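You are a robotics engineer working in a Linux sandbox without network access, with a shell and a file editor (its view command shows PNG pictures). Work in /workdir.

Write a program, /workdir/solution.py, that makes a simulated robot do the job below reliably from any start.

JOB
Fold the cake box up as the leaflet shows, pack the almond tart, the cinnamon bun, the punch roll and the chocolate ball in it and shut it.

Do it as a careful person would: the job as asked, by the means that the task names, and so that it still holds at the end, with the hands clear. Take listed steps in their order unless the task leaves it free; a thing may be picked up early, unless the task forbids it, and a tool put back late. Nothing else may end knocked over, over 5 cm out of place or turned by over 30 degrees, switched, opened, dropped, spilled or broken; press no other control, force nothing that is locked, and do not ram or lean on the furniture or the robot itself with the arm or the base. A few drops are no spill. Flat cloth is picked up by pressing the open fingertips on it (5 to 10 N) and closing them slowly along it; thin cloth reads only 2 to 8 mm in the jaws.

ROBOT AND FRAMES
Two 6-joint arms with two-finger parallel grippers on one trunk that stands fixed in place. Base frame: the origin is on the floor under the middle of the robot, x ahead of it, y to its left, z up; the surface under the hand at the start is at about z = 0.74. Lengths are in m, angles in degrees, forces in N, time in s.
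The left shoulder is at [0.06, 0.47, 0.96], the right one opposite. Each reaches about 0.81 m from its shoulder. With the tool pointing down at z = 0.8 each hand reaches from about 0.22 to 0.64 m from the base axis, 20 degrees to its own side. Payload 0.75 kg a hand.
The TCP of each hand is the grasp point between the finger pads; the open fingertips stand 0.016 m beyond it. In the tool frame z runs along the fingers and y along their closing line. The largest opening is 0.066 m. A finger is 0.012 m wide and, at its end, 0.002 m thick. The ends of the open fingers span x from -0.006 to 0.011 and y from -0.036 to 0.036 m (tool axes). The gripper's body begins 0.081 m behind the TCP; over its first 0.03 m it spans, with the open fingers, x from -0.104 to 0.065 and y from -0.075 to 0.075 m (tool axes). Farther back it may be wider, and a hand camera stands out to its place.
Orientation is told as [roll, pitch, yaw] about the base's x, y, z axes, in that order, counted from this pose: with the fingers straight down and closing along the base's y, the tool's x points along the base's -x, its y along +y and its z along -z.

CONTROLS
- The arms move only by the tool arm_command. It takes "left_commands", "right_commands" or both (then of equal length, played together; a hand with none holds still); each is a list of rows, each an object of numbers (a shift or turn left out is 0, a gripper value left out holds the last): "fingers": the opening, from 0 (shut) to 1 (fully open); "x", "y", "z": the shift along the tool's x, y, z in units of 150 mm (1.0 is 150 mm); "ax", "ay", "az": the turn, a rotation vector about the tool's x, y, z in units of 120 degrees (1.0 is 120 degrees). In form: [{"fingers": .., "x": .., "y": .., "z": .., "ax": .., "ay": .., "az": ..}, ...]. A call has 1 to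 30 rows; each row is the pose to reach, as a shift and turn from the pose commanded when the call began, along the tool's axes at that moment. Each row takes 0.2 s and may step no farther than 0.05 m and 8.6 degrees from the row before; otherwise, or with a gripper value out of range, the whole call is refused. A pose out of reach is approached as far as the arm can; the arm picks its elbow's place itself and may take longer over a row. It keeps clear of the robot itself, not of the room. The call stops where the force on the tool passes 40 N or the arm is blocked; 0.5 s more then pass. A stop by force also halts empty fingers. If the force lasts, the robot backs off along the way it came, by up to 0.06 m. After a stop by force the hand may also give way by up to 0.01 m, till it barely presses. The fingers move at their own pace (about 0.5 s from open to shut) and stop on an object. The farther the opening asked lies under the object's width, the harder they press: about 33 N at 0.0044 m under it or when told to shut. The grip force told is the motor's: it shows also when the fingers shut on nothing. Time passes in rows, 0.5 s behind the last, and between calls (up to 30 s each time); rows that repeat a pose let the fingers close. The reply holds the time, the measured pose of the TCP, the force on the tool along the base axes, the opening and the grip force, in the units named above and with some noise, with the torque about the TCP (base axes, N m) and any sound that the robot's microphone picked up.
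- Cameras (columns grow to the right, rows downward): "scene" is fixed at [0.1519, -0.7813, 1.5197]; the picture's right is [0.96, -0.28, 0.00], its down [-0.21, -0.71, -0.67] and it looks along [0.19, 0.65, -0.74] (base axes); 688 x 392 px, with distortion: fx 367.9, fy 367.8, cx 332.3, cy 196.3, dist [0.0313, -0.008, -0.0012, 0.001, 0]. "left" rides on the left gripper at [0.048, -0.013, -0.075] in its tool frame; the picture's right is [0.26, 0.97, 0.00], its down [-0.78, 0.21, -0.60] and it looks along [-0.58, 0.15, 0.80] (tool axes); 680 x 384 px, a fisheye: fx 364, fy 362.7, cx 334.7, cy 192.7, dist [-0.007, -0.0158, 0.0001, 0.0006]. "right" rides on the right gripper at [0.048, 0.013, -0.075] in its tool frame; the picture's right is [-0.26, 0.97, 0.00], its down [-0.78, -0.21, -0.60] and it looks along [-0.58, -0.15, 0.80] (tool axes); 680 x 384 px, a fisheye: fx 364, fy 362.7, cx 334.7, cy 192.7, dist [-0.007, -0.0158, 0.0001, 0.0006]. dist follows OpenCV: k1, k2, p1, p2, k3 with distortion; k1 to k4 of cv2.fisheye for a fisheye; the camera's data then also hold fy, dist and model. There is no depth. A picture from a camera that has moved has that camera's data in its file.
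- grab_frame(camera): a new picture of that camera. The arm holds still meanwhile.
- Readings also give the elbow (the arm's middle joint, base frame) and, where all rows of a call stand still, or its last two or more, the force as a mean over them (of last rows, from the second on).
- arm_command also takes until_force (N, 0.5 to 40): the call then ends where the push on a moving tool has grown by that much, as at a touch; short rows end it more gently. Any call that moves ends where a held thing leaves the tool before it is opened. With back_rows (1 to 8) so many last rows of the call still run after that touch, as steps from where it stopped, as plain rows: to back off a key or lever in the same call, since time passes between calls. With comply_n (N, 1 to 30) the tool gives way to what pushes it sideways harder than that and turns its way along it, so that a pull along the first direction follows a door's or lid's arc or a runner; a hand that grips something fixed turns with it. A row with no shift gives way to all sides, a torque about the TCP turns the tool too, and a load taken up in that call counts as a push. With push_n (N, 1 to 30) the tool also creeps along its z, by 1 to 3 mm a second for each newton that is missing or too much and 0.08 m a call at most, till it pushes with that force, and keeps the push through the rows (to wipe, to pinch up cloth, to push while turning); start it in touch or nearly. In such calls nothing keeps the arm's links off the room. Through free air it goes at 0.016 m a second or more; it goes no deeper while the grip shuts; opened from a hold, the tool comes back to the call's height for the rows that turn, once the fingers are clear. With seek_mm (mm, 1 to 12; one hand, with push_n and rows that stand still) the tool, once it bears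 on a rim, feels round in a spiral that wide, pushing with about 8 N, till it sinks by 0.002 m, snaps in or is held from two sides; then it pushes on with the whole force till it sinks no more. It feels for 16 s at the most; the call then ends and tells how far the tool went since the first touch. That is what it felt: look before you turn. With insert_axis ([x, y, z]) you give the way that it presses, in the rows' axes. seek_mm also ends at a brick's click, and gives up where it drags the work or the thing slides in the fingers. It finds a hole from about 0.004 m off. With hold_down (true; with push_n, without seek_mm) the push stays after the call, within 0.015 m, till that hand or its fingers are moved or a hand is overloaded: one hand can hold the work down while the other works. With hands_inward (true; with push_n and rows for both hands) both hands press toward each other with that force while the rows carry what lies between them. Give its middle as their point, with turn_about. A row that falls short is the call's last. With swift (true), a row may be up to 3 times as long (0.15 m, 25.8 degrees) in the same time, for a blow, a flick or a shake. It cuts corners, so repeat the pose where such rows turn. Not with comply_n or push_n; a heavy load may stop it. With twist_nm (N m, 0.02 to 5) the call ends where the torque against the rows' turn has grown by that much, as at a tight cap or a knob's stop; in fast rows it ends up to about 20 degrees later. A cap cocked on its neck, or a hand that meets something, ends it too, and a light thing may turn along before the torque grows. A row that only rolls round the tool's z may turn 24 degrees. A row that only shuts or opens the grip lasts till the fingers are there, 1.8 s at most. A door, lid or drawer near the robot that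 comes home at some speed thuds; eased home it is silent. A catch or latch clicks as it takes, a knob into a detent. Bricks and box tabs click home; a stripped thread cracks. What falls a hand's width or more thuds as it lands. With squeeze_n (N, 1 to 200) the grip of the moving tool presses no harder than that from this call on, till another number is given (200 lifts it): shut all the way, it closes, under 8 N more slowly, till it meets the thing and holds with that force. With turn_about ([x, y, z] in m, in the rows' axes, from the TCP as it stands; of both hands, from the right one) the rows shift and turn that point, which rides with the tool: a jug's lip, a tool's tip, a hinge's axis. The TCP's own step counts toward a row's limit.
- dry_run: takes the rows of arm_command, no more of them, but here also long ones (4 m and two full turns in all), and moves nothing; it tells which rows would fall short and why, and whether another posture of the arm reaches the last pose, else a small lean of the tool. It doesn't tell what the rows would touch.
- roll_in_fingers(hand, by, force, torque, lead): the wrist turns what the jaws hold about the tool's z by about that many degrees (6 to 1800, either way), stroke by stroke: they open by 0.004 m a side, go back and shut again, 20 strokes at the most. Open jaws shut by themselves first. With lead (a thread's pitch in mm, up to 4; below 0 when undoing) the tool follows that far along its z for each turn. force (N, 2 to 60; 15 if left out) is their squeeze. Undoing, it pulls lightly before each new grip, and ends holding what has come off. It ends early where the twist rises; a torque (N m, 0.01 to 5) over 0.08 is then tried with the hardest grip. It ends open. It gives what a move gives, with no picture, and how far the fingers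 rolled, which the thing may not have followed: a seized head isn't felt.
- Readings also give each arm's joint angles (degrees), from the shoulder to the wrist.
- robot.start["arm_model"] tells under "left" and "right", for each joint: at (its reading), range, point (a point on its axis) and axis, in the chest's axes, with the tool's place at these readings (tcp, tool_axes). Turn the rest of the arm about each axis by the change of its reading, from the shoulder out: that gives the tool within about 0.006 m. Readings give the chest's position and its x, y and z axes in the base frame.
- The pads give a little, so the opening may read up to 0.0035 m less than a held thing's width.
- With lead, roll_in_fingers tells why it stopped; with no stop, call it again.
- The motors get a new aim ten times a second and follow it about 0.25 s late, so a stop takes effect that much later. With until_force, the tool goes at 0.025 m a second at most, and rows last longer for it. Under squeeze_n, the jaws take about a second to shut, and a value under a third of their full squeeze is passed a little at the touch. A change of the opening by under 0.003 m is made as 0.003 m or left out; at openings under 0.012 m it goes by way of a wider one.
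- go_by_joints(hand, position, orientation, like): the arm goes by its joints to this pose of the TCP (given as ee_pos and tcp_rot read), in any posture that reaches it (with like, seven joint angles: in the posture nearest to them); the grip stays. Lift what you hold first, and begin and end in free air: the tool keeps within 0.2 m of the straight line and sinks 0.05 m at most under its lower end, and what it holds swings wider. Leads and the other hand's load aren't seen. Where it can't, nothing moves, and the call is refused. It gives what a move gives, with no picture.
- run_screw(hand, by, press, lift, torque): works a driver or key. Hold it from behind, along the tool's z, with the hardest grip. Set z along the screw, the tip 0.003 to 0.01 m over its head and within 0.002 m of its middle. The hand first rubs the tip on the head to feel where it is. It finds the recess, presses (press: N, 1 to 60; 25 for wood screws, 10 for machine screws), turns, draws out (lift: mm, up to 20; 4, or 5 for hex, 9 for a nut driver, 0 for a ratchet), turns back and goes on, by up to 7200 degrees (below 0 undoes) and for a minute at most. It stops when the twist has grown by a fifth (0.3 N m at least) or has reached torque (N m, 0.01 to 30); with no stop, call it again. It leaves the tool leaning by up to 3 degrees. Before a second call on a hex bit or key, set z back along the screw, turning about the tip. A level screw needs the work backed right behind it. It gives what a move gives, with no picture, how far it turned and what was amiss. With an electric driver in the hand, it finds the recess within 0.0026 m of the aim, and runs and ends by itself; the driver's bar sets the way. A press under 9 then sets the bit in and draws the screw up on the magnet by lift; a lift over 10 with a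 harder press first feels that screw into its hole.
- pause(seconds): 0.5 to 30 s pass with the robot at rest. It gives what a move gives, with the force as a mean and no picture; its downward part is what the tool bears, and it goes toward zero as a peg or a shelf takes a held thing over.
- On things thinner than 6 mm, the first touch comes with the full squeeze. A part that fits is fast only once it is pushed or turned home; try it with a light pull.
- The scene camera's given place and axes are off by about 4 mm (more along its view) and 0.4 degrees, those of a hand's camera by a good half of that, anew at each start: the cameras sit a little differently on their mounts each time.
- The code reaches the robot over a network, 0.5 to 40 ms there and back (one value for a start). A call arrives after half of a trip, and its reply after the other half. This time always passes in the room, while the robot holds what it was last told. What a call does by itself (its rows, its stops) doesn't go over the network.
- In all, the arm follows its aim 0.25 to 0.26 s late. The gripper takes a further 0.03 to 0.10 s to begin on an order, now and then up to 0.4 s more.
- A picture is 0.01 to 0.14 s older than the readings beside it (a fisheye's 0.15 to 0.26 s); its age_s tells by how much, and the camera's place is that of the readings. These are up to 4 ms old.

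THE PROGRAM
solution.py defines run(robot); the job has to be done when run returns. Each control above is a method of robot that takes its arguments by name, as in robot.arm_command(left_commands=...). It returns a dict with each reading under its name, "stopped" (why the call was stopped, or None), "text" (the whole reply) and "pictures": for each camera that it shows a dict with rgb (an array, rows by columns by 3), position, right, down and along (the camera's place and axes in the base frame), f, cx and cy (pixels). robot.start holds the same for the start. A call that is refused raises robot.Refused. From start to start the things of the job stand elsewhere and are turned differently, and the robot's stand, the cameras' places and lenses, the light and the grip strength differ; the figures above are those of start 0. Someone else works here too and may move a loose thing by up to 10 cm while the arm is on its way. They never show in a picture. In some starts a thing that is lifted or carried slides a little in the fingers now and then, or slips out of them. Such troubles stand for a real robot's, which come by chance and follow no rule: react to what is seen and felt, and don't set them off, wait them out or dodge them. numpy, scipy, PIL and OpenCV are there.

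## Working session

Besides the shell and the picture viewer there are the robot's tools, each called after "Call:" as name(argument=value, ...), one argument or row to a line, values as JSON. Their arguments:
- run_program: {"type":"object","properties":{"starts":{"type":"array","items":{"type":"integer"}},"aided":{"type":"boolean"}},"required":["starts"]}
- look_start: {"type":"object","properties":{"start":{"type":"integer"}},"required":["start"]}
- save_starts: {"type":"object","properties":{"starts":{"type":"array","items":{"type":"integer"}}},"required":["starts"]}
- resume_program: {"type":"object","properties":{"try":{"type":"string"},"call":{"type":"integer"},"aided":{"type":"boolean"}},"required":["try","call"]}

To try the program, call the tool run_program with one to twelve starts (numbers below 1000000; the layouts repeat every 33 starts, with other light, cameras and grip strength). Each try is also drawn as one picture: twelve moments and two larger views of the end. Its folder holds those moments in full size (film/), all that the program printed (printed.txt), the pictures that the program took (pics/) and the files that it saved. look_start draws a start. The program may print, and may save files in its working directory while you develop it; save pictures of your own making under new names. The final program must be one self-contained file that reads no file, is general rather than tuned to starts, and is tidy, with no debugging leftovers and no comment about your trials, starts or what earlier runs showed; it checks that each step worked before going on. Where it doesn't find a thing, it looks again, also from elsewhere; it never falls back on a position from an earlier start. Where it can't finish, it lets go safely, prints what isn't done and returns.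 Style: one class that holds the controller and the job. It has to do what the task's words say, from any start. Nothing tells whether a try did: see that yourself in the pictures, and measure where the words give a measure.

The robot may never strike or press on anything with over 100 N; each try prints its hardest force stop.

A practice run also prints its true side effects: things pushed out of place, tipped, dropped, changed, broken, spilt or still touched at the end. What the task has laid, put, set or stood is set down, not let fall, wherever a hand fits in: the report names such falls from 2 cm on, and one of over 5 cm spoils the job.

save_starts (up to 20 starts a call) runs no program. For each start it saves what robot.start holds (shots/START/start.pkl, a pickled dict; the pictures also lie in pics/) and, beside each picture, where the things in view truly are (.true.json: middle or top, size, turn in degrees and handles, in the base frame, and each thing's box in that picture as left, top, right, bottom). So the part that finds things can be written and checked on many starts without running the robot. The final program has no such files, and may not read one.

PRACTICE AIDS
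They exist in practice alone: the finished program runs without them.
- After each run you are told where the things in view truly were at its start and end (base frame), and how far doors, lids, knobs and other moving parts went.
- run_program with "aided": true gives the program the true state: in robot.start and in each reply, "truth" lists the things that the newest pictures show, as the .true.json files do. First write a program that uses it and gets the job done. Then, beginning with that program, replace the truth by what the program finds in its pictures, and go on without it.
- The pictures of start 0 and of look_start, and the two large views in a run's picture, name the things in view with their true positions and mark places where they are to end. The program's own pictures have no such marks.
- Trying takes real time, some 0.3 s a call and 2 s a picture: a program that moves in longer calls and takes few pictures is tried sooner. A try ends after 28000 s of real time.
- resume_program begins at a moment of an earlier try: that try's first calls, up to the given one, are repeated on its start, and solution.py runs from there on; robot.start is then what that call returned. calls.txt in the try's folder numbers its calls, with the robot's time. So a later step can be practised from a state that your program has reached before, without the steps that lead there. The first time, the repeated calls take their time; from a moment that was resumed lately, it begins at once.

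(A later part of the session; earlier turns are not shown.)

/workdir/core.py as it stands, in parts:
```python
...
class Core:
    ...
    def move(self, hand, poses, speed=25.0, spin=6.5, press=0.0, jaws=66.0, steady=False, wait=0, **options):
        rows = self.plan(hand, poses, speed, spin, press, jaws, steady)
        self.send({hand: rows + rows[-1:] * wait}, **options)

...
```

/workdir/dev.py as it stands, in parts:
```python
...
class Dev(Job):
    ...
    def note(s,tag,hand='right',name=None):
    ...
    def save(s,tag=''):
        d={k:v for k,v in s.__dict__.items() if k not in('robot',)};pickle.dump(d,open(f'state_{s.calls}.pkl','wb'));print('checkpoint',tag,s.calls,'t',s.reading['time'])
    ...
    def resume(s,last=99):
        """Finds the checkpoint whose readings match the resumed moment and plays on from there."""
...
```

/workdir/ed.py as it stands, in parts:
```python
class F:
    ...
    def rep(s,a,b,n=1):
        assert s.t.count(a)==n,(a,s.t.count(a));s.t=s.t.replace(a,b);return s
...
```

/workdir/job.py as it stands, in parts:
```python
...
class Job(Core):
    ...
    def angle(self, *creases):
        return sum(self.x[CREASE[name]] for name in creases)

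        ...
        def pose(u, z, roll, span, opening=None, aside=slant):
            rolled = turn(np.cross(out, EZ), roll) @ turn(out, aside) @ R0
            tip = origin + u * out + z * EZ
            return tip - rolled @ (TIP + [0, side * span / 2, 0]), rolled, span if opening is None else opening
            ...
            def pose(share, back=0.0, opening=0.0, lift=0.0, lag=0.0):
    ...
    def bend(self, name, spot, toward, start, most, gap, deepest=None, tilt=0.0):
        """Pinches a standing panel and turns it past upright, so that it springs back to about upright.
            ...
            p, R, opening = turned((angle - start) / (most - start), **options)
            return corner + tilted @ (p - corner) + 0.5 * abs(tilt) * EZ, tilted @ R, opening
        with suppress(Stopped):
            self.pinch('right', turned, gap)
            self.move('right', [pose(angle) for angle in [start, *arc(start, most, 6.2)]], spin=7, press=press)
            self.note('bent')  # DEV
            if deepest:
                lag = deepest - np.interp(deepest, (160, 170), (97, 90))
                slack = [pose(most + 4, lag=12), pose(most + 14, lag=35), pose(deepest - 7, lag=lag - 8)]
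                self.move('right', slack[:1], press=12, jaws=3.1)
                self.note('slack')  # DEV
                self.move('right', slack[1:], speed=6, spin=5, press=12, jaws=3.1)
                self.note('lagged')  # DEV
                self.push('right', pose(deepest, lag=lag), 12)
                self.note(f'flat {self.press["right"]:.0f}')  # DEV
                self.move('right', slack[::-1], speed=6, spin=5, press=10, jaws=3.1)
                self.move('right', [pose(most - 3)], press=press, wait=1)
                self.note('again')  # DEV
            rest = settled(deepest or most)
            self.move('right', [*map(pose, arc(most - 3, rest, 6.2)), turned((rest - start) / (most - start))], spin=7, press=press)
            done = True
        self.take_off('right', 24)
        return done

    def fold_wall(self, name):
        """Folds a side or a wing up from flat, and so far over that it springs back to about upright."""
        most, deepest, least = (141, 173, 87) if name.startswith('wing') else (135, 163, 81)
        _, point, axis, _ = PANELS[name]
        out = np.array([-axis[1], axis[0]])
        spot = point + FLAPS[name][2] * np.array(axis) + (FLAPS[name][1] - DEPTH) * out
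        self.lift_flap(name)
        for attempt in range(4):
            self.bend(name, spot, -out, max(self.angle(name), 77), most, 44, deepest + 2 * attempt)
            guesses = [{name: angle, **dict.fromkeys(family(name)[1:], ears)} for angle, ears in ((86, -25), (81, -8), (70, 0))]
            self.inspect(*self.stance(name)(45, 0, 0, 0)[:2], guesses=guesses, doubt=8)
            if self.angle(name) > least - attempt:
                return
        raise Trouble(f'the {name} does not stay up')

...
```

```bash
cd /workdir && sed -n 760,1130p job.py; cat dev.py
```

```text
            self.hover('right', *pose(behind + 60, 0, -65, 64)[:2], 130)
        self.move('right', [pose(behind + 10, 70, -65, 64), pose(behind, 37, -65, 64)])
        self.move('right', [pose(89, 37, -65, 64), pose(89, 37, -41, 64)], speed=6, spin=4, wait=1)
        self.trim('right', 1.5, 2)
        self.note('backed')  # DEV

    def tuck_flap(self, most):
        """The left fingers fold the flap under the lid by this much and put it in behind the front."""
        def pose(lid, fold, reach, touch):
            across = self.lid_point(87, lid, 0, 'lid', 307 - reach) - self.lid_point(87, lid, fold, 'flap', 307 + touch)
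            return self.on_lid(lid, reach, np.degrees(np.arctan2(across[1], across[0])), np.linalg.norm(across))
        for share in arc(0, 1, 0.26):
            self.move('left', [pose(72, 53 + share * (most - 53), 20 + 24 * share, 32 - 5 * share)], speed=4, spin=4, jaws=3.1, wait=1)
            self.note('tucking', 'left')  # DEV
            if self.grip('left') > 10:
                raise Stopped('the flap does not fold')
        self.trim('left')
        self.note('tucked', 'left')  # DEV
        self.move('left', [pose(80, most - 2, 44, 26)], speed=3, wait=1)
        self.note('entered', 'left')  # DEV
        self.move('left', [self.on_lid(81, 36, 12, 66), self.on_lid(85, 34, 8, 66)], speed=4, spin=4, jaws=7, wait=1)
        self.note('freed', 'left')  # DEV

    def press_lid(self):
        """One left fingertip presses the lid home; returns whether it has got there."""
        self.hover('left', *self.on_lid(80, 31, 5, 66)[:2], 150)
        self.move('left', [self.on_lid(78, 31, 5, 66)])
        for lid, force in ((88, 2), (91, 4), (91, 9)):
            pose = self.on_lid(lid, 31, 5, 66)
            self.move('left', [pose], speed=5, spin=4, press=force, wait=1)
            self.note(f'home {lid} {self.tool("left")[0][2] - pose[0][2]:.1f}', 'left')  # DEV
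            if lid > 90 and self.tool('left')[0][2] < pose[0][2] + 2:
                return True
        return False

    def leave_lid(self, hand):
        """Draws a hand away along its fingers, slowly since the lid may follow, and lifts it."""
        p, R = self.tool(hand)
        if p[2] < TABLE + 215:
            p = p - 70 * R[:, 2]
            with suppress(Stopped):
                self.move(hand, [(*self.leaned(hand, p, R), 66)], speed=10)
                self.move(hand, [(*self.leaned(hand, np.r_[(p - 50 * R[:, 2])[:2], max(p[2], TABLE + 200)], R), None)])

    def see_lid(self, states):
        """Finds from the front how the lid stands; returns whether it stays down, as only its flap tucked in makes it."""
        guesses = [dict(zip(('back', 'lid', 'flap'), state)) for state in states]
        shot = self.inspect(self.at([0, -70, 0]), turn(EZ, self.x[BOX + 2] + 90) @ DOWN, guesses=guesses, doubt=6, hand='left', height=250)
        shown = max(self.spot_pastry(shot, name, self.at([*PASTRIES[name][3], 0]), 15)[1] for name in PASTRIES)
        self.log('shown', shown)  # DEV
        return self.angle('back') > 82 and self.angle('back', 'lid') > 165 and shown < 0.5

    def shut_lid(self):
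        """Brings the lid down and tucks its flap in; returns whether it has then been pressed home."""
        if self.angle('back', 'lid') < 70:
            self.lower_lid()
        else:
            self.front_box()
        self.back_box()
        for most in (108, 112, 116, 112):
            self.leave_lid('left')
            if self.see_lid(LID_DOWN):
                return self.press_lid()
            with suppress(Stopped):
                self.take_lid(min(self.angle('back', 'lid') - 87, 72))
                self.tuck_flap(most)
        return False

    # ---- the pastries

    def scan(self, x, yaw):
        """Sweeps the table with the hand cameras for the missing pastries and for free room."""
        scores = {name: 0.55 for name in PASTRIES if name not in self.places}
        for y in (330, 190, 50, -80, -220):
            hand, other = HANDS[::1 if y > 0 else -1]
            if y < 0 and min(scores.values(), default=1) > 0.7:
                break
            self.park(other)
            if self.overlook(hand, np.array([x, y, TABLE]), turn(EZ, yaw * SIDE[hand]) @ DOWN, 260):
                shot = self.photo(hand)
                self.map_table(shot)
                for name in scores:
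                    place, score = self.spot_pastry(shot, name, np.array([460, y]), 265)
                    if score > scores[name]:
                        scores[name], self.places[name] = score, place
        self.log('scan', {n[:5]: (round(v, 2), self.places.get(n)) for n, v in scores.items()})  # DEV

    def look_at(self, name):
        """Looks closely at where a pastry was last seen; returns the hand that has found it there, if any."""
        for _ in range(3):
            target = np.r_[self.places[name][:2], TABLE]
            hand, other = HANDS[::1 if stretch('left', target) < max(690, stretch('right', target)) else -1]
            self.park(other)
            for _ in self.vantages(hand, target, turn(EZ, (90 if target[0] < 300 else 30) * SIDE[hand]) @ DOWN):
                shot = self.photo(hand)
                place, score = self.spot_pastry(shot, name, target, 30)
                self.seen_pastry(shot, name, place, score)  # DEV
                if score > 0.55 and abs(place[:2] - target[:2]).max() < 22:
                    self.places[name] = place
                    return hand
                place, score = self.spot_pastry(shot, name, target, 140)
                if score > 0.65:
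                    self.places[name] = place
                    break
            else:
                return None
        return None

    def find(self, name):
        """Finds a pastry, searching the table if it is not where it was; returns the hand that is best placed for it."""
        for sweep in (None, (400, 90), (480, 40), (320, 110)):
            if sweep:
                self.places.pop(name, None)
                self.scan(*sweep)
            hand = name in self.places and self.look_at(name)
            if hand:
                return hand
        raise Trouble(f'the {name} is not found')

    def room(self, point, but):
        """How far a point lies from the box's walls, once they stand, and from all pastries but one."""
        gaps = [np.linalg.norm(point[:2] - place[:2]) - PASTRIES[name][0] / 2 for name, place in self.places.items() if name != but]
        if self.angle('front') > 45:
            gaps.append(abs(abs(self.in_box(point)).max() - 83) - 8)
        return min(gaps, default=200)

    def in_box(self, point):
        return (point[:2] - self.x[BOX:BOX + 2]) @ turn(EZ, self.x[BOX + 2])[:2, :2]

    def in_the_way(self, point, margin=0.0):
        """How far a point lies inside the room that the work needs."""
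        normal, distance = self.layout['waiting']
        card = np.linalg.norm(self.in_box(point) - EDGE_PLACE[:, :2], axis=1).min() if self.angle('front') < 45 else np.inf
        return np.maximum(np.array([distance - point[:2] @ normal, 265 - point[0], 50 - card]) + margin, 0).sum()

    def grasps(self, hand, name, shift=0.0):
        """The ways to grip a pastry across its width and shift it, as (cost, TCP, axes, opening), the best first."""
        length, width, height = PASTRIES[name][:3]
        centre, is_round, found = np.r_[self.places[name][:2], TABLE + height / 2], length < width + 5, []
        outward = np.cross(unit(np.r_[(centre - SHOULDER[hand])[:2], 0]), EZ)
        axes = [EY] if centre[0] < 270 else [turn(EZ, swing) @ outward for swing in (0, 30, -30)]
        for spin in range(0, 360, 20) if is_round else (55, 70, 90, 110, 125, 235, 250, 270, 290, 305):
            across = turn(EZ, self.places[name][2] + spin) @ EX
            for lean, axis in product(range(0, 46, 3), axes):
                R = turn(axis, lean) @ np.c_[np.cross(across, -EZ), across, -EZ]
                slant = abs(R[2, 1])
                gap = min(66, width + np.clip(30 - 55 * slant, 10, 22))
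                depth = (height / 2 - 4 + 3 * slant - gap / 2 * slant) / -R[2, 2]
                p = centre - R @ (TIP - depth * EZ)
                if stretch(hand, p + shift, R) < 585 and self.reaches(hand, p, R):
                    room = min(self.room(at + s * (gap / 2 + 9) * across, name) for s in (1, -1) for at in (centre, centre + shift))
                    cost = 80 * slant + 0.5 * lean + 4 * max(20 - room, 0) + (0 if is_round else abs(spin % 180 - 90)) \
                        + 0.05 * abs(self.joints_for(hand, p, R)[5]) + 100 * (R[2, 0] > 0.6)
                    found.append((cost, p, R, gap))
                    break
        return sorted(found, key=lambda grasp: grasp[0])

    def take(self, hand, name, p, R, gap):
        """Makes sure that a pastry is still there, and closes the fingers gently on it."""
        self.hover(hand, p + 90 * R[:, 2] / R[2, 2], R)
        self.move(hand, [(p + 45 * R[:, 2] / R[2, 2], R, gap)])
        shot, place = self.photo(hand), self.places[name][:2].copy()
        seen, score = self.spot_pastry(shot, name, place, 30)
        self.seen_pastry(shot, name, seen, score)  # DEV
        # The hand's shadow may hide it; then it counts as there once it has been found in the same place again.
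        if (score < 0.35 or np.linalg.norm(seen[:2] - place) > 12) and np.linalg.norm(place - self.doubted) > 5:
            self.doubted = place
            return False
        self.doubted = np.zeros(2)
        self.move(hand, [(p - 6 * R[:, 2], R, gap), (p, R, gap)], wait=1)
        self.trim(hand, 2, 1)
        for wait in (9, 2, 2, 2, 2, 2):
            before = self.opening(hand)
            self.move(hand, [(p, R, 0)], wait=wait, squeeze_n=PASTRIES[name][4])
            self.note('gripped', hand)  # DEV
            if before - self.opening(hand) < 1:
                if before < PASTRIES[name][1] + 2:
                    break
                # Fingertips that drag on the table stop the jaws early.
                p = p + 2 * EZ
        return self.holds(hand, name)

    def transfer(self, hand, name, grasp, way, spot):
        """Carries a pastry along (TCP, axes) poses and sets it down at the last, which puts it at `spot`."""
        try:
            if self.take(hand, name, *grasp):
                for poses, speed, place in ((way[:1], 25, self.places[name]), (way[1:-1], 25, spot), (way[-1:], 5, spot)):
                    self.move(hand, [(*pose, 0) for pose in poses], speed=speed, wait=1, again=0)
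                    self.note('carrying', hand)  # DEV
                    if not self.holds(hand, name):
                        break
                    self.places[name][:2] = place[:2]
        except Stopped:
            here, R = self.tool(hand)
            self.places[name][:2] = here[:2]
            if self.holds(hand, name) and here[2] > way[-1][0][2] + 8:
                with suppress(Stopped):
                    self.move(hand, [(np.r_[here[:2], way[-1][0][2]], R, 0)], speed=8, wait=1)
        p, R = self.tool(hand, self.goal[hand])
        gap = min(66, max(self.opening(hand), PASTRIES[name][1]) + 8)
        self.move(hand, [(p, R, gap)], steady=True, wait=2)
        self.move(hand, [(p - 30 * R[:, 2], R, gap), (*self.leaned(hand, p - 30 * R[:, 2] + 60 * EZ, R), gap)], squeeze_n=200)

    def holds(self, hand, name):
        return self.opening(hand) > 0.55 * PASTRIES[name][1]

    def set_aside(self, hand, name, attempt):
        """The left hand moves a pastry to free room among the waiting ones; the right brings it to the left.

        Returns whether there is a better place for it than where it lies.
        """
        centre = self.places[name][:2].copy()

        def cost(spot):
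            return (10 if hand == 'left' else 0.5) * self.in_the_way(spot, 15) + 0.5 * np.linalg.norm(spot - centre) \
                + max(stretch('left', spot), 530) + 2 * max(stretch(hand, spot), 575) \
                - 3 * min(self.room(spot, name), 58) - 4 * min(self.on_table(spot), 40)
        spots = [spot for spot in MAP_CORNER + MAP_STEP * np.argwhere(np.ones(MAP_SHAPE))
                 if self.on_table(spot) > 24 and self.room(spot, name) > PASTRIES[name][0] / 2 + 10 and stretch(hand, spot) < 700]
        spots.sort(key=cost)
        for spot in spots[:24:3] + spots[24:120:12]:
            shift = np.r_[spot - centre, 1]
            if np.linalg.norm(shift) < 16:
                return False
            grasps = self.grasps(hand, name, shift)
            for _, p, R, gap in grasps[attempt:] + grasps[:attempt]:
                if self.reaches(hand, p + shift, R):
                    self.log('aside', name, hand, centre, spot, R[2], gap)  # DEV
                    way = [(p + 40 * EZ, R)] + [(p + shift + rise * EZ, R) for rise in (40, 8, 0)]
                    self.transfer(hand, name, (p, R, gap), way, spot)
                    return True
        raise Trouble(f'there is no room for the {name} within reach')

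    def stow(self, name):
        """Sets a pastry into its corner of the box, with the fingers closing along the diagonal."""
        corner = np.array([*PASTRIES[name][3], 0])
        centre, spot, plans = np.r_[self.places[name][:2], TABLE], self.at(corner), []
        for cost, p, R, gap in self.grasps('left', name, spot - centre):
            for across in (self.along(corner), self.along(-corner)):
                spin = wrap(np.degrees(np.arctan2(across[1], across[0]) - np.arctan2(R[1, 1], R[0, 1])))
                end, axes = spot + turn(EZ, spin) @ (p - centre) + 3 * EZ, turn(EZ, spin) @ R
                first, last = self.joints_for('left', p, R), self.joints_for('left', end + 62 * EZ, axes)
                if last is not None and stretch('left', end, axes) < 592 and abs(last[5]) < 165 and abs(last[5] - first[5]) < 170:
                    plans.append((cost + 0.1 * abs(spin), p, R, gap, end, axes))
        if not plans:
            raise Trouble('the box is out of reach')
        _, p, R, gap, end, axes = min(plans, key=lambda plan: plan[0])
        # The pastry stays low until it nears the box's wall.
        middle = self.at([0, 0, 0])
        near = p + max(0, 1 - 170 / np.linalg.norm((p - middle)[:2])) * np.r_[(middle - p)[:2], 0]
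        way = [(p + 40 * EZ, R), (near + 40 * EZ, R), (near + 66 * EZ, R), (near + 66 * EZ, R), (end + 63 * EZ, axes),
               (end + 8 * EZ, axes), (end, axes)]
        self.transfer('left', name, (p, R, gap), way, spot)

    def clear_away(self, name):
        """Brings a pastry to where it waits for the box."""
        for attempt in range(6):
            hand = self.find(name)
            waits = not self.in_the_way(self.places[name], -15 * (attempt > 0)) and stretch('left', self.places[name][:2]) < 690
            if waits or not self.set_aside(hand, name, attempt // 2):
                return
        raise Trouble(f'the {name} stays in the way')

    def pack(self, name):
        for attempt in range(7):
            if abs(self.in_box(self.places[name])).max() > 80:
                self.park('right')
                self.inspect(self.at([0, -20, 0]), turn(EZ, -30) @ DOWN, hand='left')
            hand = self.find(name)
            place = self.in_box(self.places[name])
            if np.linalg.norm(place - PASTRIES[name][3]) < 20:
                return
            far = stretch('left', self.places[name][:2]) > 615 and attempt < 3
            awkward = abs(place).max() > 80 and (far or hand == 'right' or self.in_the_way(self.places[name], -30))
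            if not (awkward and self.set_aside(hand, name, attempt // 2)):
                self.stow(name)
        raise Trouble(f'the {name} does not get into the box')

    # ---- the job

    def prepare(self):
        self.find_blank()
        for hand, other in (HANDS[::-1], HANDS):
            self.park(other)
            self.calibrate(hand)
        self.scan(400, 90)
        # A table that stands at an angle leaves a gap in front of the left arm.
        self.layout = SQUARE if self.on_table((290, 200)) > -25 else OBLIQUE
        self.log('layout', self.on_table((290, 200)))  # DEV
        # The long pastries go first and get the nearest places, since they leave the hand least freedom.
        for name in sorted(PASTRIES, key=lambda name: PASTRIES[name][1] - PASTRIES[name][0]):
            self.clear_away(name)
        self.park('left')
        x, y, yaw = self.layout['sides']
        self.drag(np.array([x - 0.6 * max(wrap(self.x[BOX + 2] - yaw), 0), np.clip(self.x[BOX + 1], y - 50, y)]))

    def shut_box(self):
        self.park('left')
        self.survey()
        for _ in range(3):
            home = False
            with suppress(Stopped):
                home = self.shut_lid()
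            for hand in HANDS:
                self.leave_lid(hand)
                self.park(hand)
            self.call('pause', seconds=10)
            if self.see_lid(LID_DOWN + LID_UP) and home:
                return
        raise Trouble('the lid does not stay shut')

    def steps(self):
        """The job in the leaflet's order: what is done, at which station, and how."""
        return [('make room', None, self.prepare),
                ('right side up', None, partial(self.fold_wall, 'side+')),
                ('left side up', 'sides', partial(self.fold_wall, 'side-')),
                ('right front ear in', 'ears', partial(self.fold_ear, 'ear+')),
                ('left front ear in', 'ears', partial(self.fold_ear, 'ear-')),
                ('front edge off the table', 'ears', partial(self.lift_flap, 'inner')),
                ('front wall up and locked', 'front', self.fold_front),
                ('back ears in', 'heels', self.fold_heels),
                ('lid flap up', 'lid', partial(self.lift_flap, 'flap')),
                ('right lid wing up', 'lid', partial(self.fold_wall, 'wing+')),
                ('left lid wing up', 'far wing', partial(self.fold_wall, 'wing-')),
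                ('back wall up', 'back', self.raise_lid),
                *((f'pack the {name}', None if k else 'packing', partial(self.pack, name)) for k, name in enumerate(PASTRIES)),
                ('shut the lid', None, self.shut_box)]

    def perform(self, station, action, retries=2):
        """Does a step at its station; if it fails, lets go, finds the box again and starts that step afresh."""
        try:
            if station:
                self.carry(station)
            action()
        except Trouble as trouble:  # DEV
            self.log('RETRY', trouble)  # DEV
            if not retries:  # DEV
                raise  # DEV
            self.withdraw()  # DEV
            with suppress(Trouble):  # DEV
                self.survey(shift=10, yaw=4)  # DEV
            self.perform(station, action, retries - 1)  # DEV
        except Trouble:
            if not retries:
                raise
            self.withdraw()
            with suppress(Trouble):
                self.survey(shift=10, yaw=4)
            self.perform(station, action, retries - 1)

    def withdraw(self):
        """Lets go of whatever the hands touch and takes them away."""
        for hand in HANDS:
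            with suppress(Trouble):
                if self.tool(hand)[0][2] < TABLE + 150:
                    self.take_off(hand, 66)
            with suppress(Trouble):
                self.park(hand)

    def run(self):
        steps = self.steps()
        try:
            while steps:
                self.perform(*steps[0][1:])
                steps.pop(0)
        except Trouble as trouble:
            print(f'Stopped because {trouble}. Not done:', ', '.join(step[0] for step in steps))
        self.withdraw()
from job import *
import pickle,os,glob,time
np.set_printoptions(precision=1,suppress=True,linewidth=220)
TN={'front':'front wall','top':'wall top','inner':'inner wall','back':'back wall','lid':'lid','flap':'lid flap','side+':'right side','side-':'left side','ear+':'right front ear','ear-':'left front ear','heel+':'right back ear','heel-':'left back ear','wing+':'right lid wing','wing-':'left lid wing'}
import builtins
def print(*a,**k):
    with open('log.txt','a') as f: builtins.print(*a,**k,file=f)
say=builtins.print
class Dev(Job):
    def log(s,*a): print(f'[{s.calls}]',*a)
    def T(s): return {t['name']:t for t in getattr(s,'reply',s.reading).get('truth',[])}
    def true_angles(s):
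        T=s.T();return {k:T['cake box '+v]['now'] for k,v in TN.items() if 'cake box '+v in T}
    def true_x(s):
        T=s.T();x=s.x.copy()
        for k,v in s.true_angles().items(): x[CREASE[k]]=v
        F=panel_frames(np.r_[np.zeros(BOX+3),x[BOX+3:]]);a=[];b=[]
        PV={'side+':(83.5,0),'side-':(-83.5,0),'front':(0,-87.1),'back':(0,87.1),'lid':(0,139.3),'top':(0,-139.2),'flap':(0,307)}
        for k,v in PV.items():
            t=T.get('cake box '+TN[k])
            if k in('lid','flap') and 'cake box back wall' not in T and abs(x[CREASE['flap']])>5: continue
            if t: R,o=F[k];a.append((R@[*v,0]+o)[:2]);b.append(1000*np.array(t['pivot'][:2]))
        if 'cake box' in T: a.append([0,0]);b.append(1000*np.array(T['cake box']['centre'][:2]))
        if len(a)<2: return x
        a=np.array(a)@[1,1j];b=np.array(b)@[1,1j]
        r=((b-b.mean())*np.conj(a-a.mean())).sum();r/=abs(r);o=b.mean()-r*a.mean()
        x[BOX:BOX+3]=[o.real,o.imag,x[BOX+2]+wrap(np.degrees(np.angle(r))-x[BOX+2])];return x
    def watch(s,tag=''):
        s.photo('scene');s.note('watch '+tag)
    def true_places(s):
        if not hasattr(s,'places'): s.places={}
        for n,t in s.T().items():
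            if n in PASTRIES: s.places[n]=np.array([t['centre'][0]*1000,t['centre'][1]*1000,t['yaw']])
    def track(s): s.x=s.true_x()
    def note(s,tag,hand='right',name=None):
        x=s.true_x();p,Rt=s.tool(hand);op=s.opening(hand);r=s.reading;a=s.true_angles();F=np.array(r[hand+'_contact_force'])
        tips=[p+Rt@(TIP+[0,k*op/2,0]) for k in (1,-1)];extra=[l for l in r['text'].split('\n') if not l.startswith(('left','right','chest','time','stop'))]
        if name in FLAPS:
            cr=FLAPS[name][0];parent,_,ax,_=PANELS[cr[0]];R,t=panel_frames(x)[parent];c=t+R@[*np.mean([PANELS[k][1] for k in cr],0),0];u=unit(np.cross(EZ,R@[*ax,0.]))
            tips=sorted([(round(float((v-c)@u),1),round(float(v[2]-TABLE),1)) for v in tips])
            print(f'[{s.calls}] {name} {tag}: in {tips[0]} out {tips[1]} op {op:.1f} g {s.grip(hand)} F {F@u:.0f},{F[2]:.0f} |',*[a.get(n) for n in (['front']+cr if name=='inner' else cr)],*extra)
        else:
            R,t=panel_frames(x)['floor'];b=s.T().get('cake box',{})
            print(f'[{s.calls}] {tag}: tips',*[(v-t)@R+EZ for v in tips],f'op {op:.1f} g {s.grip(hand)} F',np.round(F@R),'| box',x[BOX:BOX+3],b.get('tilt',''),' '.join(f'{k} {v:.0f}' for k,v in a.items() if (k in name if name else abs(v)>2 and k not in getattr(s,'quiet',()))),*extra)
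    def seen(s,shot,share,creases=()):
        x=s.true_x();a=s.true_angles()
        print(f'[{s.calls}] see {shot["name"]} {share:.2f} box',s.x[BOX:BOX+3],'err',(s.x-x)[BOX:BOX+3],{k:(round(s.angle(k)),round(a.get(k,-99))) for k in CREASE if k in creases or abs(s.angle(k)-a.get(k,s.angle(k)))>3},s.scores if len(getattr(s,'scores',[]))>1 else '')
        s.draw(shot)
    def seen_pastry(s,shot,name,place,score):
        t=s.T().get(name);print(f'[{s.calls}] pastry {name} {shot["name"]} {score:.2f}',place,'err',place-np.r_[1000*np.array(t['centre'][:2]),t['yaw']] if t else '', t.get('tilt','') if t else '')
    def play(s,first=0,last=99):
        t0=time.time();done=[]
        try:
            for name,*step in s.steps()[first:last]:
                print('==',name);s.perform(*step);s.save(name.replace(' ','_'));done.append(f'{s.calls}')
        except Trouble as e: print('TROUBLE',e);say('TROUBLE in',name,e,'call',s.calls)
        print('checkpoints',*done,'real',int(time.time()-t0))
        s.withdraw()
    def draw(s,shot,tag=''):
        im=(255*(shot['rgb'][...,::-1]/255.)**0.8).astype(np.uint8);im=cv2.resize(im,None,fx=2,fy=2,interpolation=cv2.INTER_CUBIC)
        here,n,off,found=s.debug
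        for u,v,o,f in zip(here,n,off,found):
            cv2.circle(im,tuple(np.int32(u*2+.5)),3,(0,200,0) if f and abs(o)<1.5 else (0,0,255) if f else (255,0,0),-1)
        cv2.putText(im,str(s.calls),(5,40),0,1.4,(0,255,0),3)
        cv2.imwrite(f'fit_{s.calls:04d}{tag}.jpg',im)
    HULL=np.array([[x,y,z] for x,ys,zs in((-104,(-28,28),(-81,-150)),(65,(-30,30),(-70,-125)),(-22,(-75,75),(-72,-100)),(22,(-75,75),(-72,-100)),(4,(-36,36),(16,)),(35,(-35,35),(-225,)),(-35,(-35,35),(-225,))) for y in ys for z in zs],float)
    def near(s,hand,qs):
        k=int(os.getcwd().split('_start')[-1].split('_')[0])%33 if '_start' in os.getcwd() else -1
        L=pickle.load(open('/workdir/leaflets.pkl','rb'))
        worst=(999,);bend=(999,)
        for q in qs:
            p,R,_=chain(hand,q);bend=min(bend,(abs(q[4]),round(q[3])))
            if k in L:
                C=L[k];a,b=C[1]-C[0],C[3]-C[0];pts=p+s.HULL@R.T-C[0]
                u=np.clip(pts@a/(a@a),0,1);v=np.clip(pts@b/(b@b),0,1);n=unit(np.cross(a,b));n*=np.sign(n[2])
                d=np.linalg.norm(pts-u[:,None]*a-v[:,None]*b,axis=1)*np.where((pts@n<0)&(u>0)&(u<1)&(v<1),-1,1)
                worst=min(worst,(round(d.min()),*s.HULL[d.argmin()].tolist()))
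        if worst[0]<30: s.log('NEAR leaflet',hand,worst)
        return bend
    def jump(s,hand,q):
        s.near(hand,np.linspace(s.joints(hand),q,8));return super().jump(hand,q)
    def send(s,plans,again=2,**o):
        for hand,plan in plans.items():
            b=s.near(hand,[a for a,_ in plan])
            if b[0]<11: s.log('SINGULAR',hand,round(b[0]),b[1])
        return super().send(plans,again,**o)
    def photo(s,name):
        shot=super().photo(name);pickle.dump((shot,s.x.copy(),s.P.copy(),s.true_x(),s.T()),open(f'shot_{s.calls:04d}.pkl','wb'));return shot
    def save(s,tag=''):
        d={k:v for k,v in s.__dict__.items() if k not in('robot',)};pickle.dump(d,open(f'state_{s.calls}.pkl','wb'));print('checkpoint',tag,s.calls,'t',s.reading['time'])
    def load(s,run,call):
        d=pickle.load(open(f'/workdir/runs/{run}/state_{call}.pkl','rb'));s.__dict__.update(d);s.layout=OBLIQUE if (d.get('layout') or SQUARE)['slant'] else SQUARE
        if len(s.x)==58:
            s.x=np.insert(s.x,52,0.);s.x[SHOT:]=0;P=np.zeros((59,59));P[:52,:52]=s.P[:52,:52];P[52,52]=1e-4;P[53:,53:]=np.eye(6);s.P=P
    def resume(s,last=99):
        """Finds the checkpoint whose readings match the resumed moment and plays on from there."""
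        st=s.robot.start;best=None
        key=lambda r:np.r_[r['time']/20,r['left_ee_pos'],r['right_ee_pos'],np.array(r['left_tcp_rot'])/100]
        start=os.getcwd().split('_start')[-1].split('_')[0]
        for f in glob.glob(f'/workdir/runs/*_start{start}/log.txt'):
            if int(f.split('/')[-2][:3])<93: continue
            for l in open(f):
                if l.startswith('checkpoint '):
                    _,tag,call,_,t=l.split()
                    if abs(float(t)-st['time'])<25:
                        run=f.split('/')[-2];r=pickle.load(open(f'/workdir/runs/{run}/state_{call}.pkl','rb'))['reading'];d=np.abs(key(r)-key(st))[1:].sum()
                        if best is None or d<best[0]: best=(d,run,int(call),tag)
        say('resuming',best);s.load(best[1],best[2]);s.reading=st
        first=[f[0].replace(' ','_') for f in s.steps()].index(best[3])+1
        s.play(first,first+last)
```

```bash
cd /workdir && cat wings.py; python3 wings.py 093 wing; echo; python3 wings.py 092 wing; cat lg.sh; cat stats.sh
```

```text
import sys,glob,re
for d in sorted(glob.glob(f'runs/{sys.argv[1]}_*')):
    cur=None;out=[]
    for l in open(d+'/log.txt'):
        m=re.match(r'\[\d+\] (wing.|side.|inner|flap) down',l)
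        if m: cur=m.group(1)
        m=re.match(r'\[(\d+)\] (bent|slack|lagged|flat)',l)
        if m and cur and cur.startswith(sys.argv[2]):
            a=re.search(re.escape(cur)+r' (-?\d+)',l.split('|')[-1]);a=a.group(1) if a else '?'
            out.append((f'| {cur[-1]}[{m.group(1)}] ' if m.group(2)=='bent' else '')+a)
    print(d[-7:],*out)
start34 | +[720] 140 154 151 172 | -[845] 142 157 162 172
start37 | +[770] 140 154 86 86 | +[790] 141 154 88 90 | -[888] 141 158 158 171
start39 | +[721] 140 149 162 172 | -[844] 141 118 76 75 | -[864] 141 153 88 85
start40 | +[760] 141 156 90 91 | +[777] 141 155 90 90 | +[794] 141 156 92 92 | -[890] 141 157 140 161
start41 | +[687] 141 156 92 91 | +[707] 141 153 90 85 | +[724] 141 154 91 91 | -[820] 142 158 158 172
start43 | +[838] 141 152 140 165 | +[855] 141 156 97 93 | -[951] 141 158 164 172
start44 | +[795] 140 154 165 172 | -[913] 142 120 92 84 | -[933] 141 155 166 172
start45 | +[773] 140 152 141 168 | -[879] 142 155 153 172
start46 | +[693] 140 154 92 91 | +[713] 141 155 92 92 | -[835] 140 150 144 165
start48 | +[722] 141 154 157 172 | -[872] 142 134 92 84 | -[892] 141 120 89 83 | -[911] 141 118 87 86 | -[928] 142 156 169 172
start68 | +[877] 141 157 164 172 | -[976] 141 156 161 172
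start96 | +[810] 140 157 92 90 | +[830] 140 155 90 90 | -[927] 141 156 149 164

start35 | +[863] 134 113 72 72 | +[883] 135 136 76 76 | +[902] 134 147 172 172 | -[1023] 135 143 167 172
start36 | +[799] 135 145 167 172 | -[897] 134 145 167 172
start38 | +[736] 134 145 171 172 | -[853] 135 148 167 172
start42 | +[689] 134 145 172 172 | -[792] 135 122 139 154 | -[809] 136 135 151 172
start47 | +[718] 134 147 167 172 | -[817] 135 149 166 172
start53 | +[749] 135 146 169 172 | -[872] 135 147 169 172
start55 | +[644] 134 144 169 172 | -[765] 135 126 157 172
start56 | +[795] 136 149 160 168 | -[916] 135 139 171 172
start62 | +[682] 134 143 171 172 | -[799] 135 146 166 172
start63 | +[777] 135 156 172 172
#!/bin/bash
# lg.sh run from to [pattern] [width]
awk -v a=$2 -v b=$3 '{ if (match($0,/^\[[0-9]+\]/)) {n=substr($0,2,RLENGTH-2)+0; if (n>=a && n<=b) print} }' runs/$1/log.txt | grep -E "${4:-.}" | sed -E 's/ +/ /g; s/\[ /[/g; s/([0-9]\.[0-9])[0-9]{4,}/\1/g' | cut -c1-${5:-200}
#!/bin/bash
for d in runs/$1_*; do f=$d/log.txt; echo "== $d: rounds $(for n in 'side+' 'side-' inner flap 'wing+' 'wing-'; do grep -cF "] $n down" $f; done | tr '\n' ' ') bent $(grep -c '] bent' $f) carried $(grep -c '] carried' $f) rolls $(grep -c 'sleeve 178' $f) ridge $(grep -c '] ridge' $f) swept $(grep -c '] swept' $f) grips $(grep -c '] carrying' $f) aside $(grep -c '] aside' $f) lid $(grep -c '] forked' $f) lowsee $(grep -E 'see (right|left) 0\.[0-7]' $f | awk '{printf "%s%s ",$1,$4}')"
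grep -E "STOP|REFUS|TROUBLE|RETRY" $f | grep -v "left the tool" | cut -c1-${2:-170}; done
```

```bash
cd /workdir && f() { ./lg.sh $1 $2 $3 . 400 | sed -E 's/(front|top|inner|side.|ear.|heel.|flap) -?[0-9]+ ?//g' | cut -c1-230; echo; }; f 092_start36 795 812; f 092_start35 859 892; f 093_start41 683 700; f 093_start48 868 900
```

```text
[795] see right 0.96 box [503.7 -15.6 139.1] err [-0.5 1.5 0.1] {'heel+': (89, 92), 'wing+': (64, 64)} [176.8, 176.8, 176.8, 182.8, 232.8, 268.8, 268.8]
[798] pinched: tips [89. 236.2 30.1] [88. 236.2 30.3] op 1.0 g 32.7 F [-1. 0. 12.] | box [507.1 -18. 139.8] 0 wing+ 74
[799] bent: tips [58.4 235. 23.6] [57.8 234.9 23. ] op 0.8 g 33.6 F [1. 5. 6.] | box [505.1 -17.2 139.2] 0 wing+ 135
[800] slack: tips [59.6 239. 16.7] [51.3 239.1 10.5] op 10.4 g 1.2 F [-2. -8. -2.] | box [505.1 -17.2 139.2] 0 wing+ 145
[801] lagged: tips [66.5 238.9 5.7] [30.6 239.5 4.8] op 35.9 g 1.2 F [0. -6. 1.] | box [508.2 -19.1 140.1] 0 wing+ 167
[802] flat 12: tips [66.3 238.9 4.4] [30.4 239.4 4.3] op 35.9 g 1.1 F [2. 5. 12.] | box [508.5 -19.4 140.4] 0 wing+ 172
[804] again: tips [73.8 237. 22.1] [73.2 237. 21.5] op 0.8 g 33.2 F [2. 5. 3.] | box [512.4 -20.5 139.9] 4 wing+ 128
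[810] see right 0.97 box [505. -16.9 138.7] err [0.3 1.5 0.2] {'wing+': (88, 88)} [317.6, 317.6, 316.0]

[862] pinched: tips [86.2 233.9 29.1] [85.4 233.9 29.3] op 0.8 g 28.0 F [-1. 6. 2.] | box [498.1 -18. 138.7] 0 wing+ 76
[863] bent: tips [59.2 234.1 21.6] [58.7 234.1 21.1] op 0.8 g 28.0 F [1. 5. 3.] | box [495.7 -16.8 139.6] 0 wing+ 134
[864] slack: tips [81.2 235.6 12.6] [73. 236.4 6.6] op 10.2 g 0.2 F [-2. -6. -4.] | box [501.2 -16.9 144.2] 0 wing+ 113
[865] lagged: tips [106.4 231.8 3.8] [71.4 238.2 3.2] op 35.6 g 0.1 F [-1. -6. -2.] | box [511.4 -20.8 149. ] 0 wing+ 72
[869] flat -3: tips [106.2 232.2 3. ] [71.2 238.9 3. ] op 35.6 g 0.0 F [1. 3. 0.] | box [512.1 -20.8 149.2] 0 wing+ 72
[871] again: tips [72.5 234.6 21.6] [71. 234.6 20.3] op 2.0 g 5.6 F [2. 6. 3.] | box [507.5 -27.7 138.5] 3 wing+ 125
[877] see right 0.93 box [500.6 -22.7 138.3] err [3.3 -1.3 -0.3] {'wing+': (72, 72)} [217.2, 217.2, 209.2]
[882] pinched: tips [86.4 235.1 28.8] [85.4 235.1 29. ] op 1.0 g 28.7 F [-3. 5. 4.] | box [499.1 -22.1 139.2] 0 wing+ 75
[883] bent: tips [58.8 235.7 21. ] [58.2 235.7 20.4] op 0.8 g 28.0 F [2. 7. 7.] | box [497.1 -19.2 139.2] 0 wing+ 135
[884] slack: tips [63.8 236.5 16.8] [55.3 236.9 10.5] op 10.6 g 1.3 F [-1. -6. -1.] | box [498.5 -19.8 140.4] 0 wing+ 136
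[885] lagged: tips [105.4 233.5 3.9] [70.2 240.1 3.2] op 35.8 g 0.0 F [-1. -5. -0.] | box [513.2 -23.6 148.7] 0 wing+ 76
[889] flat 1: tips [105. 233.4 2.9] [69.8 240. 2.9] op 35.8 g 0.1 F [-1. 2. 3.] | box [513.4 -23.6 148.7] 0 wing+ 76
[891] again: tips [72. 235.3 22.1] [70.8 235.3 21.1] op 1.6 g 7.8 F [2. 6. 3.] | box [506.4 -31.4 138.4] 3 wing+ 127

[686] pinched: tips [89.4 235.6 31.6] [88.4 235.6 31.8] op 1.1 g 27.7 F [-2. -0. 2.] | box [400.3 -129.8 181.1] 0 wing+ 75
[687] bent: tips [57. 234.2 22.6] [56.4 234.2 21.9] op 0.9 g 28.5 F [4. 0. 9.] | box [399.3 -129.9 180.9] 0 wing+ 141
[688] slack: tips [57.5 236.9 14. ] [49.9 237. 7. ] op 10.3 g 0.2 F [-9. -2. -1.] | box [399.3 -129.9 180.9] 0 wing+ 156
[689] lagged: tips [82.3 236.4 5.2] [45.7 237.7 3.8] op 36.7 g 2.0 F [-4. -1. -1.] | box [415.3 -128.7 182.4] 0 wing+ 92
[693] flat -3: tips [82.1 236.8 3.8] [45.8 238.1 3.5] op 36.3 g 0.5 F [1. -0. 4.] | box [417.3 -127.9 182.6] 0 wing+ 91
[695] again: tips [75.4 234.6 19.6] [74.8 234.6 18.9] op 0.9 g 28.2 F [7. 1. 3.] | box [411.3 -131.8 181.4] 3 wing+ 134

[871] pinched: tips [-83.1 234.7 32.6] [-83.9 234.7 32.4] op 0.9 g 23.2 F [0. -0. -0.] | box [394.4 -54.5 156.4] 0 wing+ 88 wing- 76
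[872] bent: tips [-49.5 233.4 20.8] [-50. 233.4 21.5] op 0.9 g 22.8 F [1. 3. 8.] | box [398.4 -55.6 155.8] 0 wing+ 86 wing- 142
[873] slack: tips [-56.6 236.1 7.8] [-63.9 235.6 14.5] op 9.9 g 2.4 F [-1. -3. -2.] | box [395.7 -54.8 152.7] 0 wing+ 86 wing- 134
[874] lagged: tips [-40.5 240.2 6.2] [-76.5 237. 6.9] op 36.1 g 1.4 F [0. 3. 3.] | box [388.5 -48. 151.6] 0 wing+ 86 wing- 92
[878] flat -1: tips [-42.1 241.2 4.1] [-77.9 239.1 4. ] op 35.9 g 0.3 F [1. 1. 2.] | box [380.1 -41.5 153.4] 0 wing+ 86 wing- 84
[880] again: tips [-70.2 244.5 18.5] [-71.9 244.5 20.4] op 2.5 g 5.1 F [0. 3. 4.] | box [380. -38.9 156.5] 4 wing+ 86 wing- 128
[886] see right 1.00 box [390.2 -45.3 156.7] err [-3.2 2.7 0.1] {'wing-': (76, 75)} [212.8, 208.8, 208.8]
[891] pinched: tips [-81.6 236.6 29.1] [-82.5 236.6 28.9] op 0.9 g 22.9 F [-3. -4. -0.] | box [393.5 -47.6 156.6] 0 wing+ 86 wing- 76
[892] bent: tips [-53.8 235.3 18.5] [-54.4 235.3 19.2] op 0.9 g 23.3 F [0. 3. 6.] | box [397. -49.3 155.5] 0 wing+ 86 wing- 141
[893] slack: tips [-68.7 237.2 4.8] [-76.6 236.3 11.9] op 10.6 g 0.6 F [0. -3. -5.] | box [394.3 -44.7 150.4] 0 wing+ 86 wing- 120
[894] lagged: tips [-41.1 240.4 4.4] [-77.1 236.9 4.9] op 36.1 g 0.2 F [2. 3. 2.] | box [391.1 -42.1 151. ] 0 wing+ 86 wing- 89
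[897] flat 3: tips [-43.2 239.6 3.4] [-79. 236.7 3.4] op 35.9 g 0.0 F [-0. -0. 2.] | box [386.4 -37.9 152.1] 0 wing+ 86 wing- 83
[899] again: tips [-69.3 241.9 18.3] [-71.2 241.9 20.4] op 2.8 g 3.5 F [-1. 3. 4.] | box [384.9 -36. 155.7] 4 wing+ 86 wing- 127
```

```bash
cd /workdir && cp job.py job_v16.py && cp core.py core_v16.py && cat ed.py && python3 - <<'E'
from ed import F
F('job.py').rep('''                slack = [pose(most + 4, lag=12), pose(most + 14, lag=35), pose(deepest - 7, lag=lag - 8)]
                self.move('right', slack[:1], press=12, jaws=3.1)
                self.note('slack')  # DEV
                self.move('right', slack[1:], speed=6, spin=5, press=12, jaws=3.1)
''','''                # While the jaws open, the panel lies too flat to slip away, and the inner fingertip is still in the air.
                slack, force = [pose(most + 4, lag=12), pose(147, lag=35), pose(153, lag=58)], 12 if most < 140 else 6
                self.move('right', slack[:1], press=force, jaws=3.1)
                self.note('slack')  # DEV
                self.move('right', slack[1:], speed=6, spin=5, press=force, jaws=3.1)
''').rep('''self.move('right', slack[::-1], speed=6, spin=5, press=10, jaws=3.1)''','''self.move('right', slack[::-1], speed=6, spin=5, press=force - 2, jaws=3.1)''').rep('''(141, 173, 87) if''','''(141, 173, 87.2) if''').rep('''        for attempt in range(4):
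            self.bend(name, spot, -out, max(self.angle(name), 77), most, 44, deepest + 2 * attempt)''','''        for attempt in range(6):
            self.bend(name, spot, -out, max(self.angle(name), 77), most, 44, min(deepest + 2 * attempt, 175))''').rep('least - attempt:','least - attempt / 2:').save()
E
cat > solution.py <<'E'
import sys; sys.path.insert(0,'/workdir')
from dev import *
def run(robot): Dev(robot).resume(2)
E
cat devsol.py; for s in 40 48; do grep checkpoints runs/093_start$s/log.txt; done; grep -h -E "see right.*wing" runs/09[23]_*/log.txt | grep -oE "'wing.': \((8|9)[0-9], [0-9]+\)" | sort | uniq -c
```

```text
class F:
    def __init__(s,name): s.name=name;s.t=open(name).read()
    def rep(s,a,b,n=1):
        assert s.t.count(a)==n,(a,s.t.count(a));s.t=s.t.replace(a,b);return s
    def between(s,a,b,new):
        i=s.t.index(a);j=s.t.index(b,i+1);s.t=s.t[:i]+new+s.t[j:];return s
    def save(s): open(s.name,'w').write(s.t)
import sys;sys.path.insert(0,'/workdir')
from dev import *
def run(robot):
    Dev(robot).play()
checkpoints 124 242 365 391 417 487 564 599 667 805 901 934 972 995 1028 1051 1104 real 1745
checkpoints 137 230 330 354 369 451 524 560 631 736 942 975 1014 1037 1060 1082 1134 real 1783
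      1 'wing+': (81, 81)
      1 'wing+': (81, 82)
      1 'wing+': (83, 83)
      1 'wing+': (84, 83)
      1 'wing+': (84, 85)
      4 'wing+': (85, 79)
      1 'wing+': (85, 84)
      1 'wing+': (85, 85)
      1 'wing+': (85, 88)
      1 'wing+': (86, 86)
      1 'wing+': (87, 86)
      3 'wing+': (87, 87)
      1 'wing+': (88, 87)
      6 'wing+': (88, 88)
      6 'wing+': (89, 88)
      1 'wing+': (89, 89)
      2 'wing+': (90, 89)
      1 'wing+': (91, 90)
      1 'wing+': (91, 91)
      1 'wing-': (80, 79)
      1 'wing-': (82, 81)
      1 'wing-': (86, 85)
      2 'wing-': (88, 87)
      1 'wing-': (90, 88)
      3 'wing-': (90, 89)
      1 'wing-': (91, 89)
      5 'wing-': (91, 90)
      3 'wing-': (92, 91)
      4 'wing-': (93, 92)
      2 'wing-': (94, 90)
      1 'wing-': (96, 95)
```

Call:
resume_program(
  try="093_start41",
  call=596,
  aided=true,
)

```text
start 41: the program ran to its end; ended at 1170 s after 220 calls; force stops 0; side effects: none; picture: runs/094_start41/film.png
truly, at the start (base frame, m): cake box middle [0.354, -0.041, 0.741], turned 175.0 degrees; almond tart middle [0.432, 0.265, 0.752], turned -35.0 degrees; cake box inside top [0.354, -0.042, 0.742], turned 175.0 degrees; cinnamon bun middle [0.284, 0.249, 0.753], turned 138.0 degrees; punch roll middle [0.524, 0.3, 0.752], turned 160.0 degrees; chocolate ball middle [0.514, 0.186, 0.756], turned 44.0 degrees; cake box right side middle [0.244, -0.032, 0.741], turned to -0.0 degrees (shut 90.0, open 0.0); cake box right front ear middle [0.254, 0.082, 0.741], turned to -0.0 degrees (shut 90.0, open 0.0); cake box front wall middle [0.363, 0.072, 0.741], turned to -0.0 degrees (shut 90.0, open 0.0); cake box wall top middle [0.365, 0.1, 0.741], turned to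 -0.0 degrees (shut 90.0, open 0.0); cake box right back ear middle [0.236, -0.144, 0.741], turned to 0.0 degrees (shut 90.0, open 0.0); cake box inner wall middle [0.367, 0.128, 0.741], turned to -0.0 degrees (shut 90.0, open 0.0); cake box back wall middle [0.345, -0.154, 0.741], turned to -0.0 degrees (shut 90.0, open 0.0); cake box left side middle [0.463, -0.049, 0.741], turned to -0.0 degrees (shut 90.0, open 0.0); cake box left front ear middle [0.472, 0.064, 0.741], turned to -0.0 degrees (shut 90.0, open 0.0); cake box left back ear middle [0.454, -0.161, 0.741], turned to 0.0 degrees (shut 90.0, open 0.0)
truly, at the end (base frame, m): cake box middle [0.39, -0.056, 0.741], turned 157.0 degrees; almond tart middle [0.432, 0.265, 0.752], turned -35.0 degrees; cake box inside top [0.39, -0.057, 0.742], turned 157.0 degrees; cinnamon bun middle [0.284, 0.249, 0.753], turned 138.0 degrees; punch roll middle [0.524, 0.3, 0.752], turned 160.0 degrees; chocolate ball middle [0.514, 0.186, 0.756], turned 44.0 degrees; cake box lid flap middle [0.268, -0.35, 0.759], turned to 56.0 degrees (shut 90.0, open 0.0); cake box left lid wing middle [0.377, -0.296, 0.762], turned to 90.5 degrees (shut 90.0, open 0.0); cake box lid middle [0.305, -0.262, 0.741], turned to 0.1 degrees (shut 90.0, open 0.0); cake box right lid wing middle [0.229, -0.235, 0.762], turned to 89.1 degrees (shut 90.0, open 0.0); cake box left back ear middle [0.41, -0.155, 0.767], turned to 93.0 degrees (shut 90.0, open 0.0); cake box back wall middle [0.347, -0.161, 0.741], turned to -0.1 degrees (shut 90.0, open 0.0); cake box right back ear middle [0.307, -0.112, 0.767], turned to 91.8 degrees (shut 90.0, open 0.0)
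truly, parts that move: cake box right side turns from 90 (shut) to 0 (open) degrees: -0 at the start, -0 to 162.2 on the way, 90.5 at the end; cake box right front ear turns from 90 (shut) to 0 (open) degrees: -0 at the start, -56.2 to 161.5 on the way, 89.6 at the end; cake box front wall turns from 90 (shut) to 0 (open) degrees: -0 at the start, -6.4 to 90.5 on the way, 89.5 at the end; cake box wall top turns from 90 (shut) to 0 (open) degrees: -0 at the start, -9.3 to 90 on the way, 88.2 at the end; cake box right back ear turns from 90 (shut) to 0 (open) degrees: 0 at the start, -56.7 to 172 on the way, 91.8 at the end; cake box inner wall turns from 90 (shut) to 0 (open) degrees: -0 at the start, -0 to 128.4 on the way, 91 at the end; cake box back wall turns from 90 (shut) to 0 (open) degrees: -0 at the start, -1.3 to 1.9 on the way, -0.1 at the end; cake box left side turns from 90 (shut) to 0 (open) degrees: -0 at the start, -0 to 155.8 on the way, 89.2 at the end
resuming (np.float64(0.0007000000000000894), '093_start41', 596, 'lid_flap_up')
```

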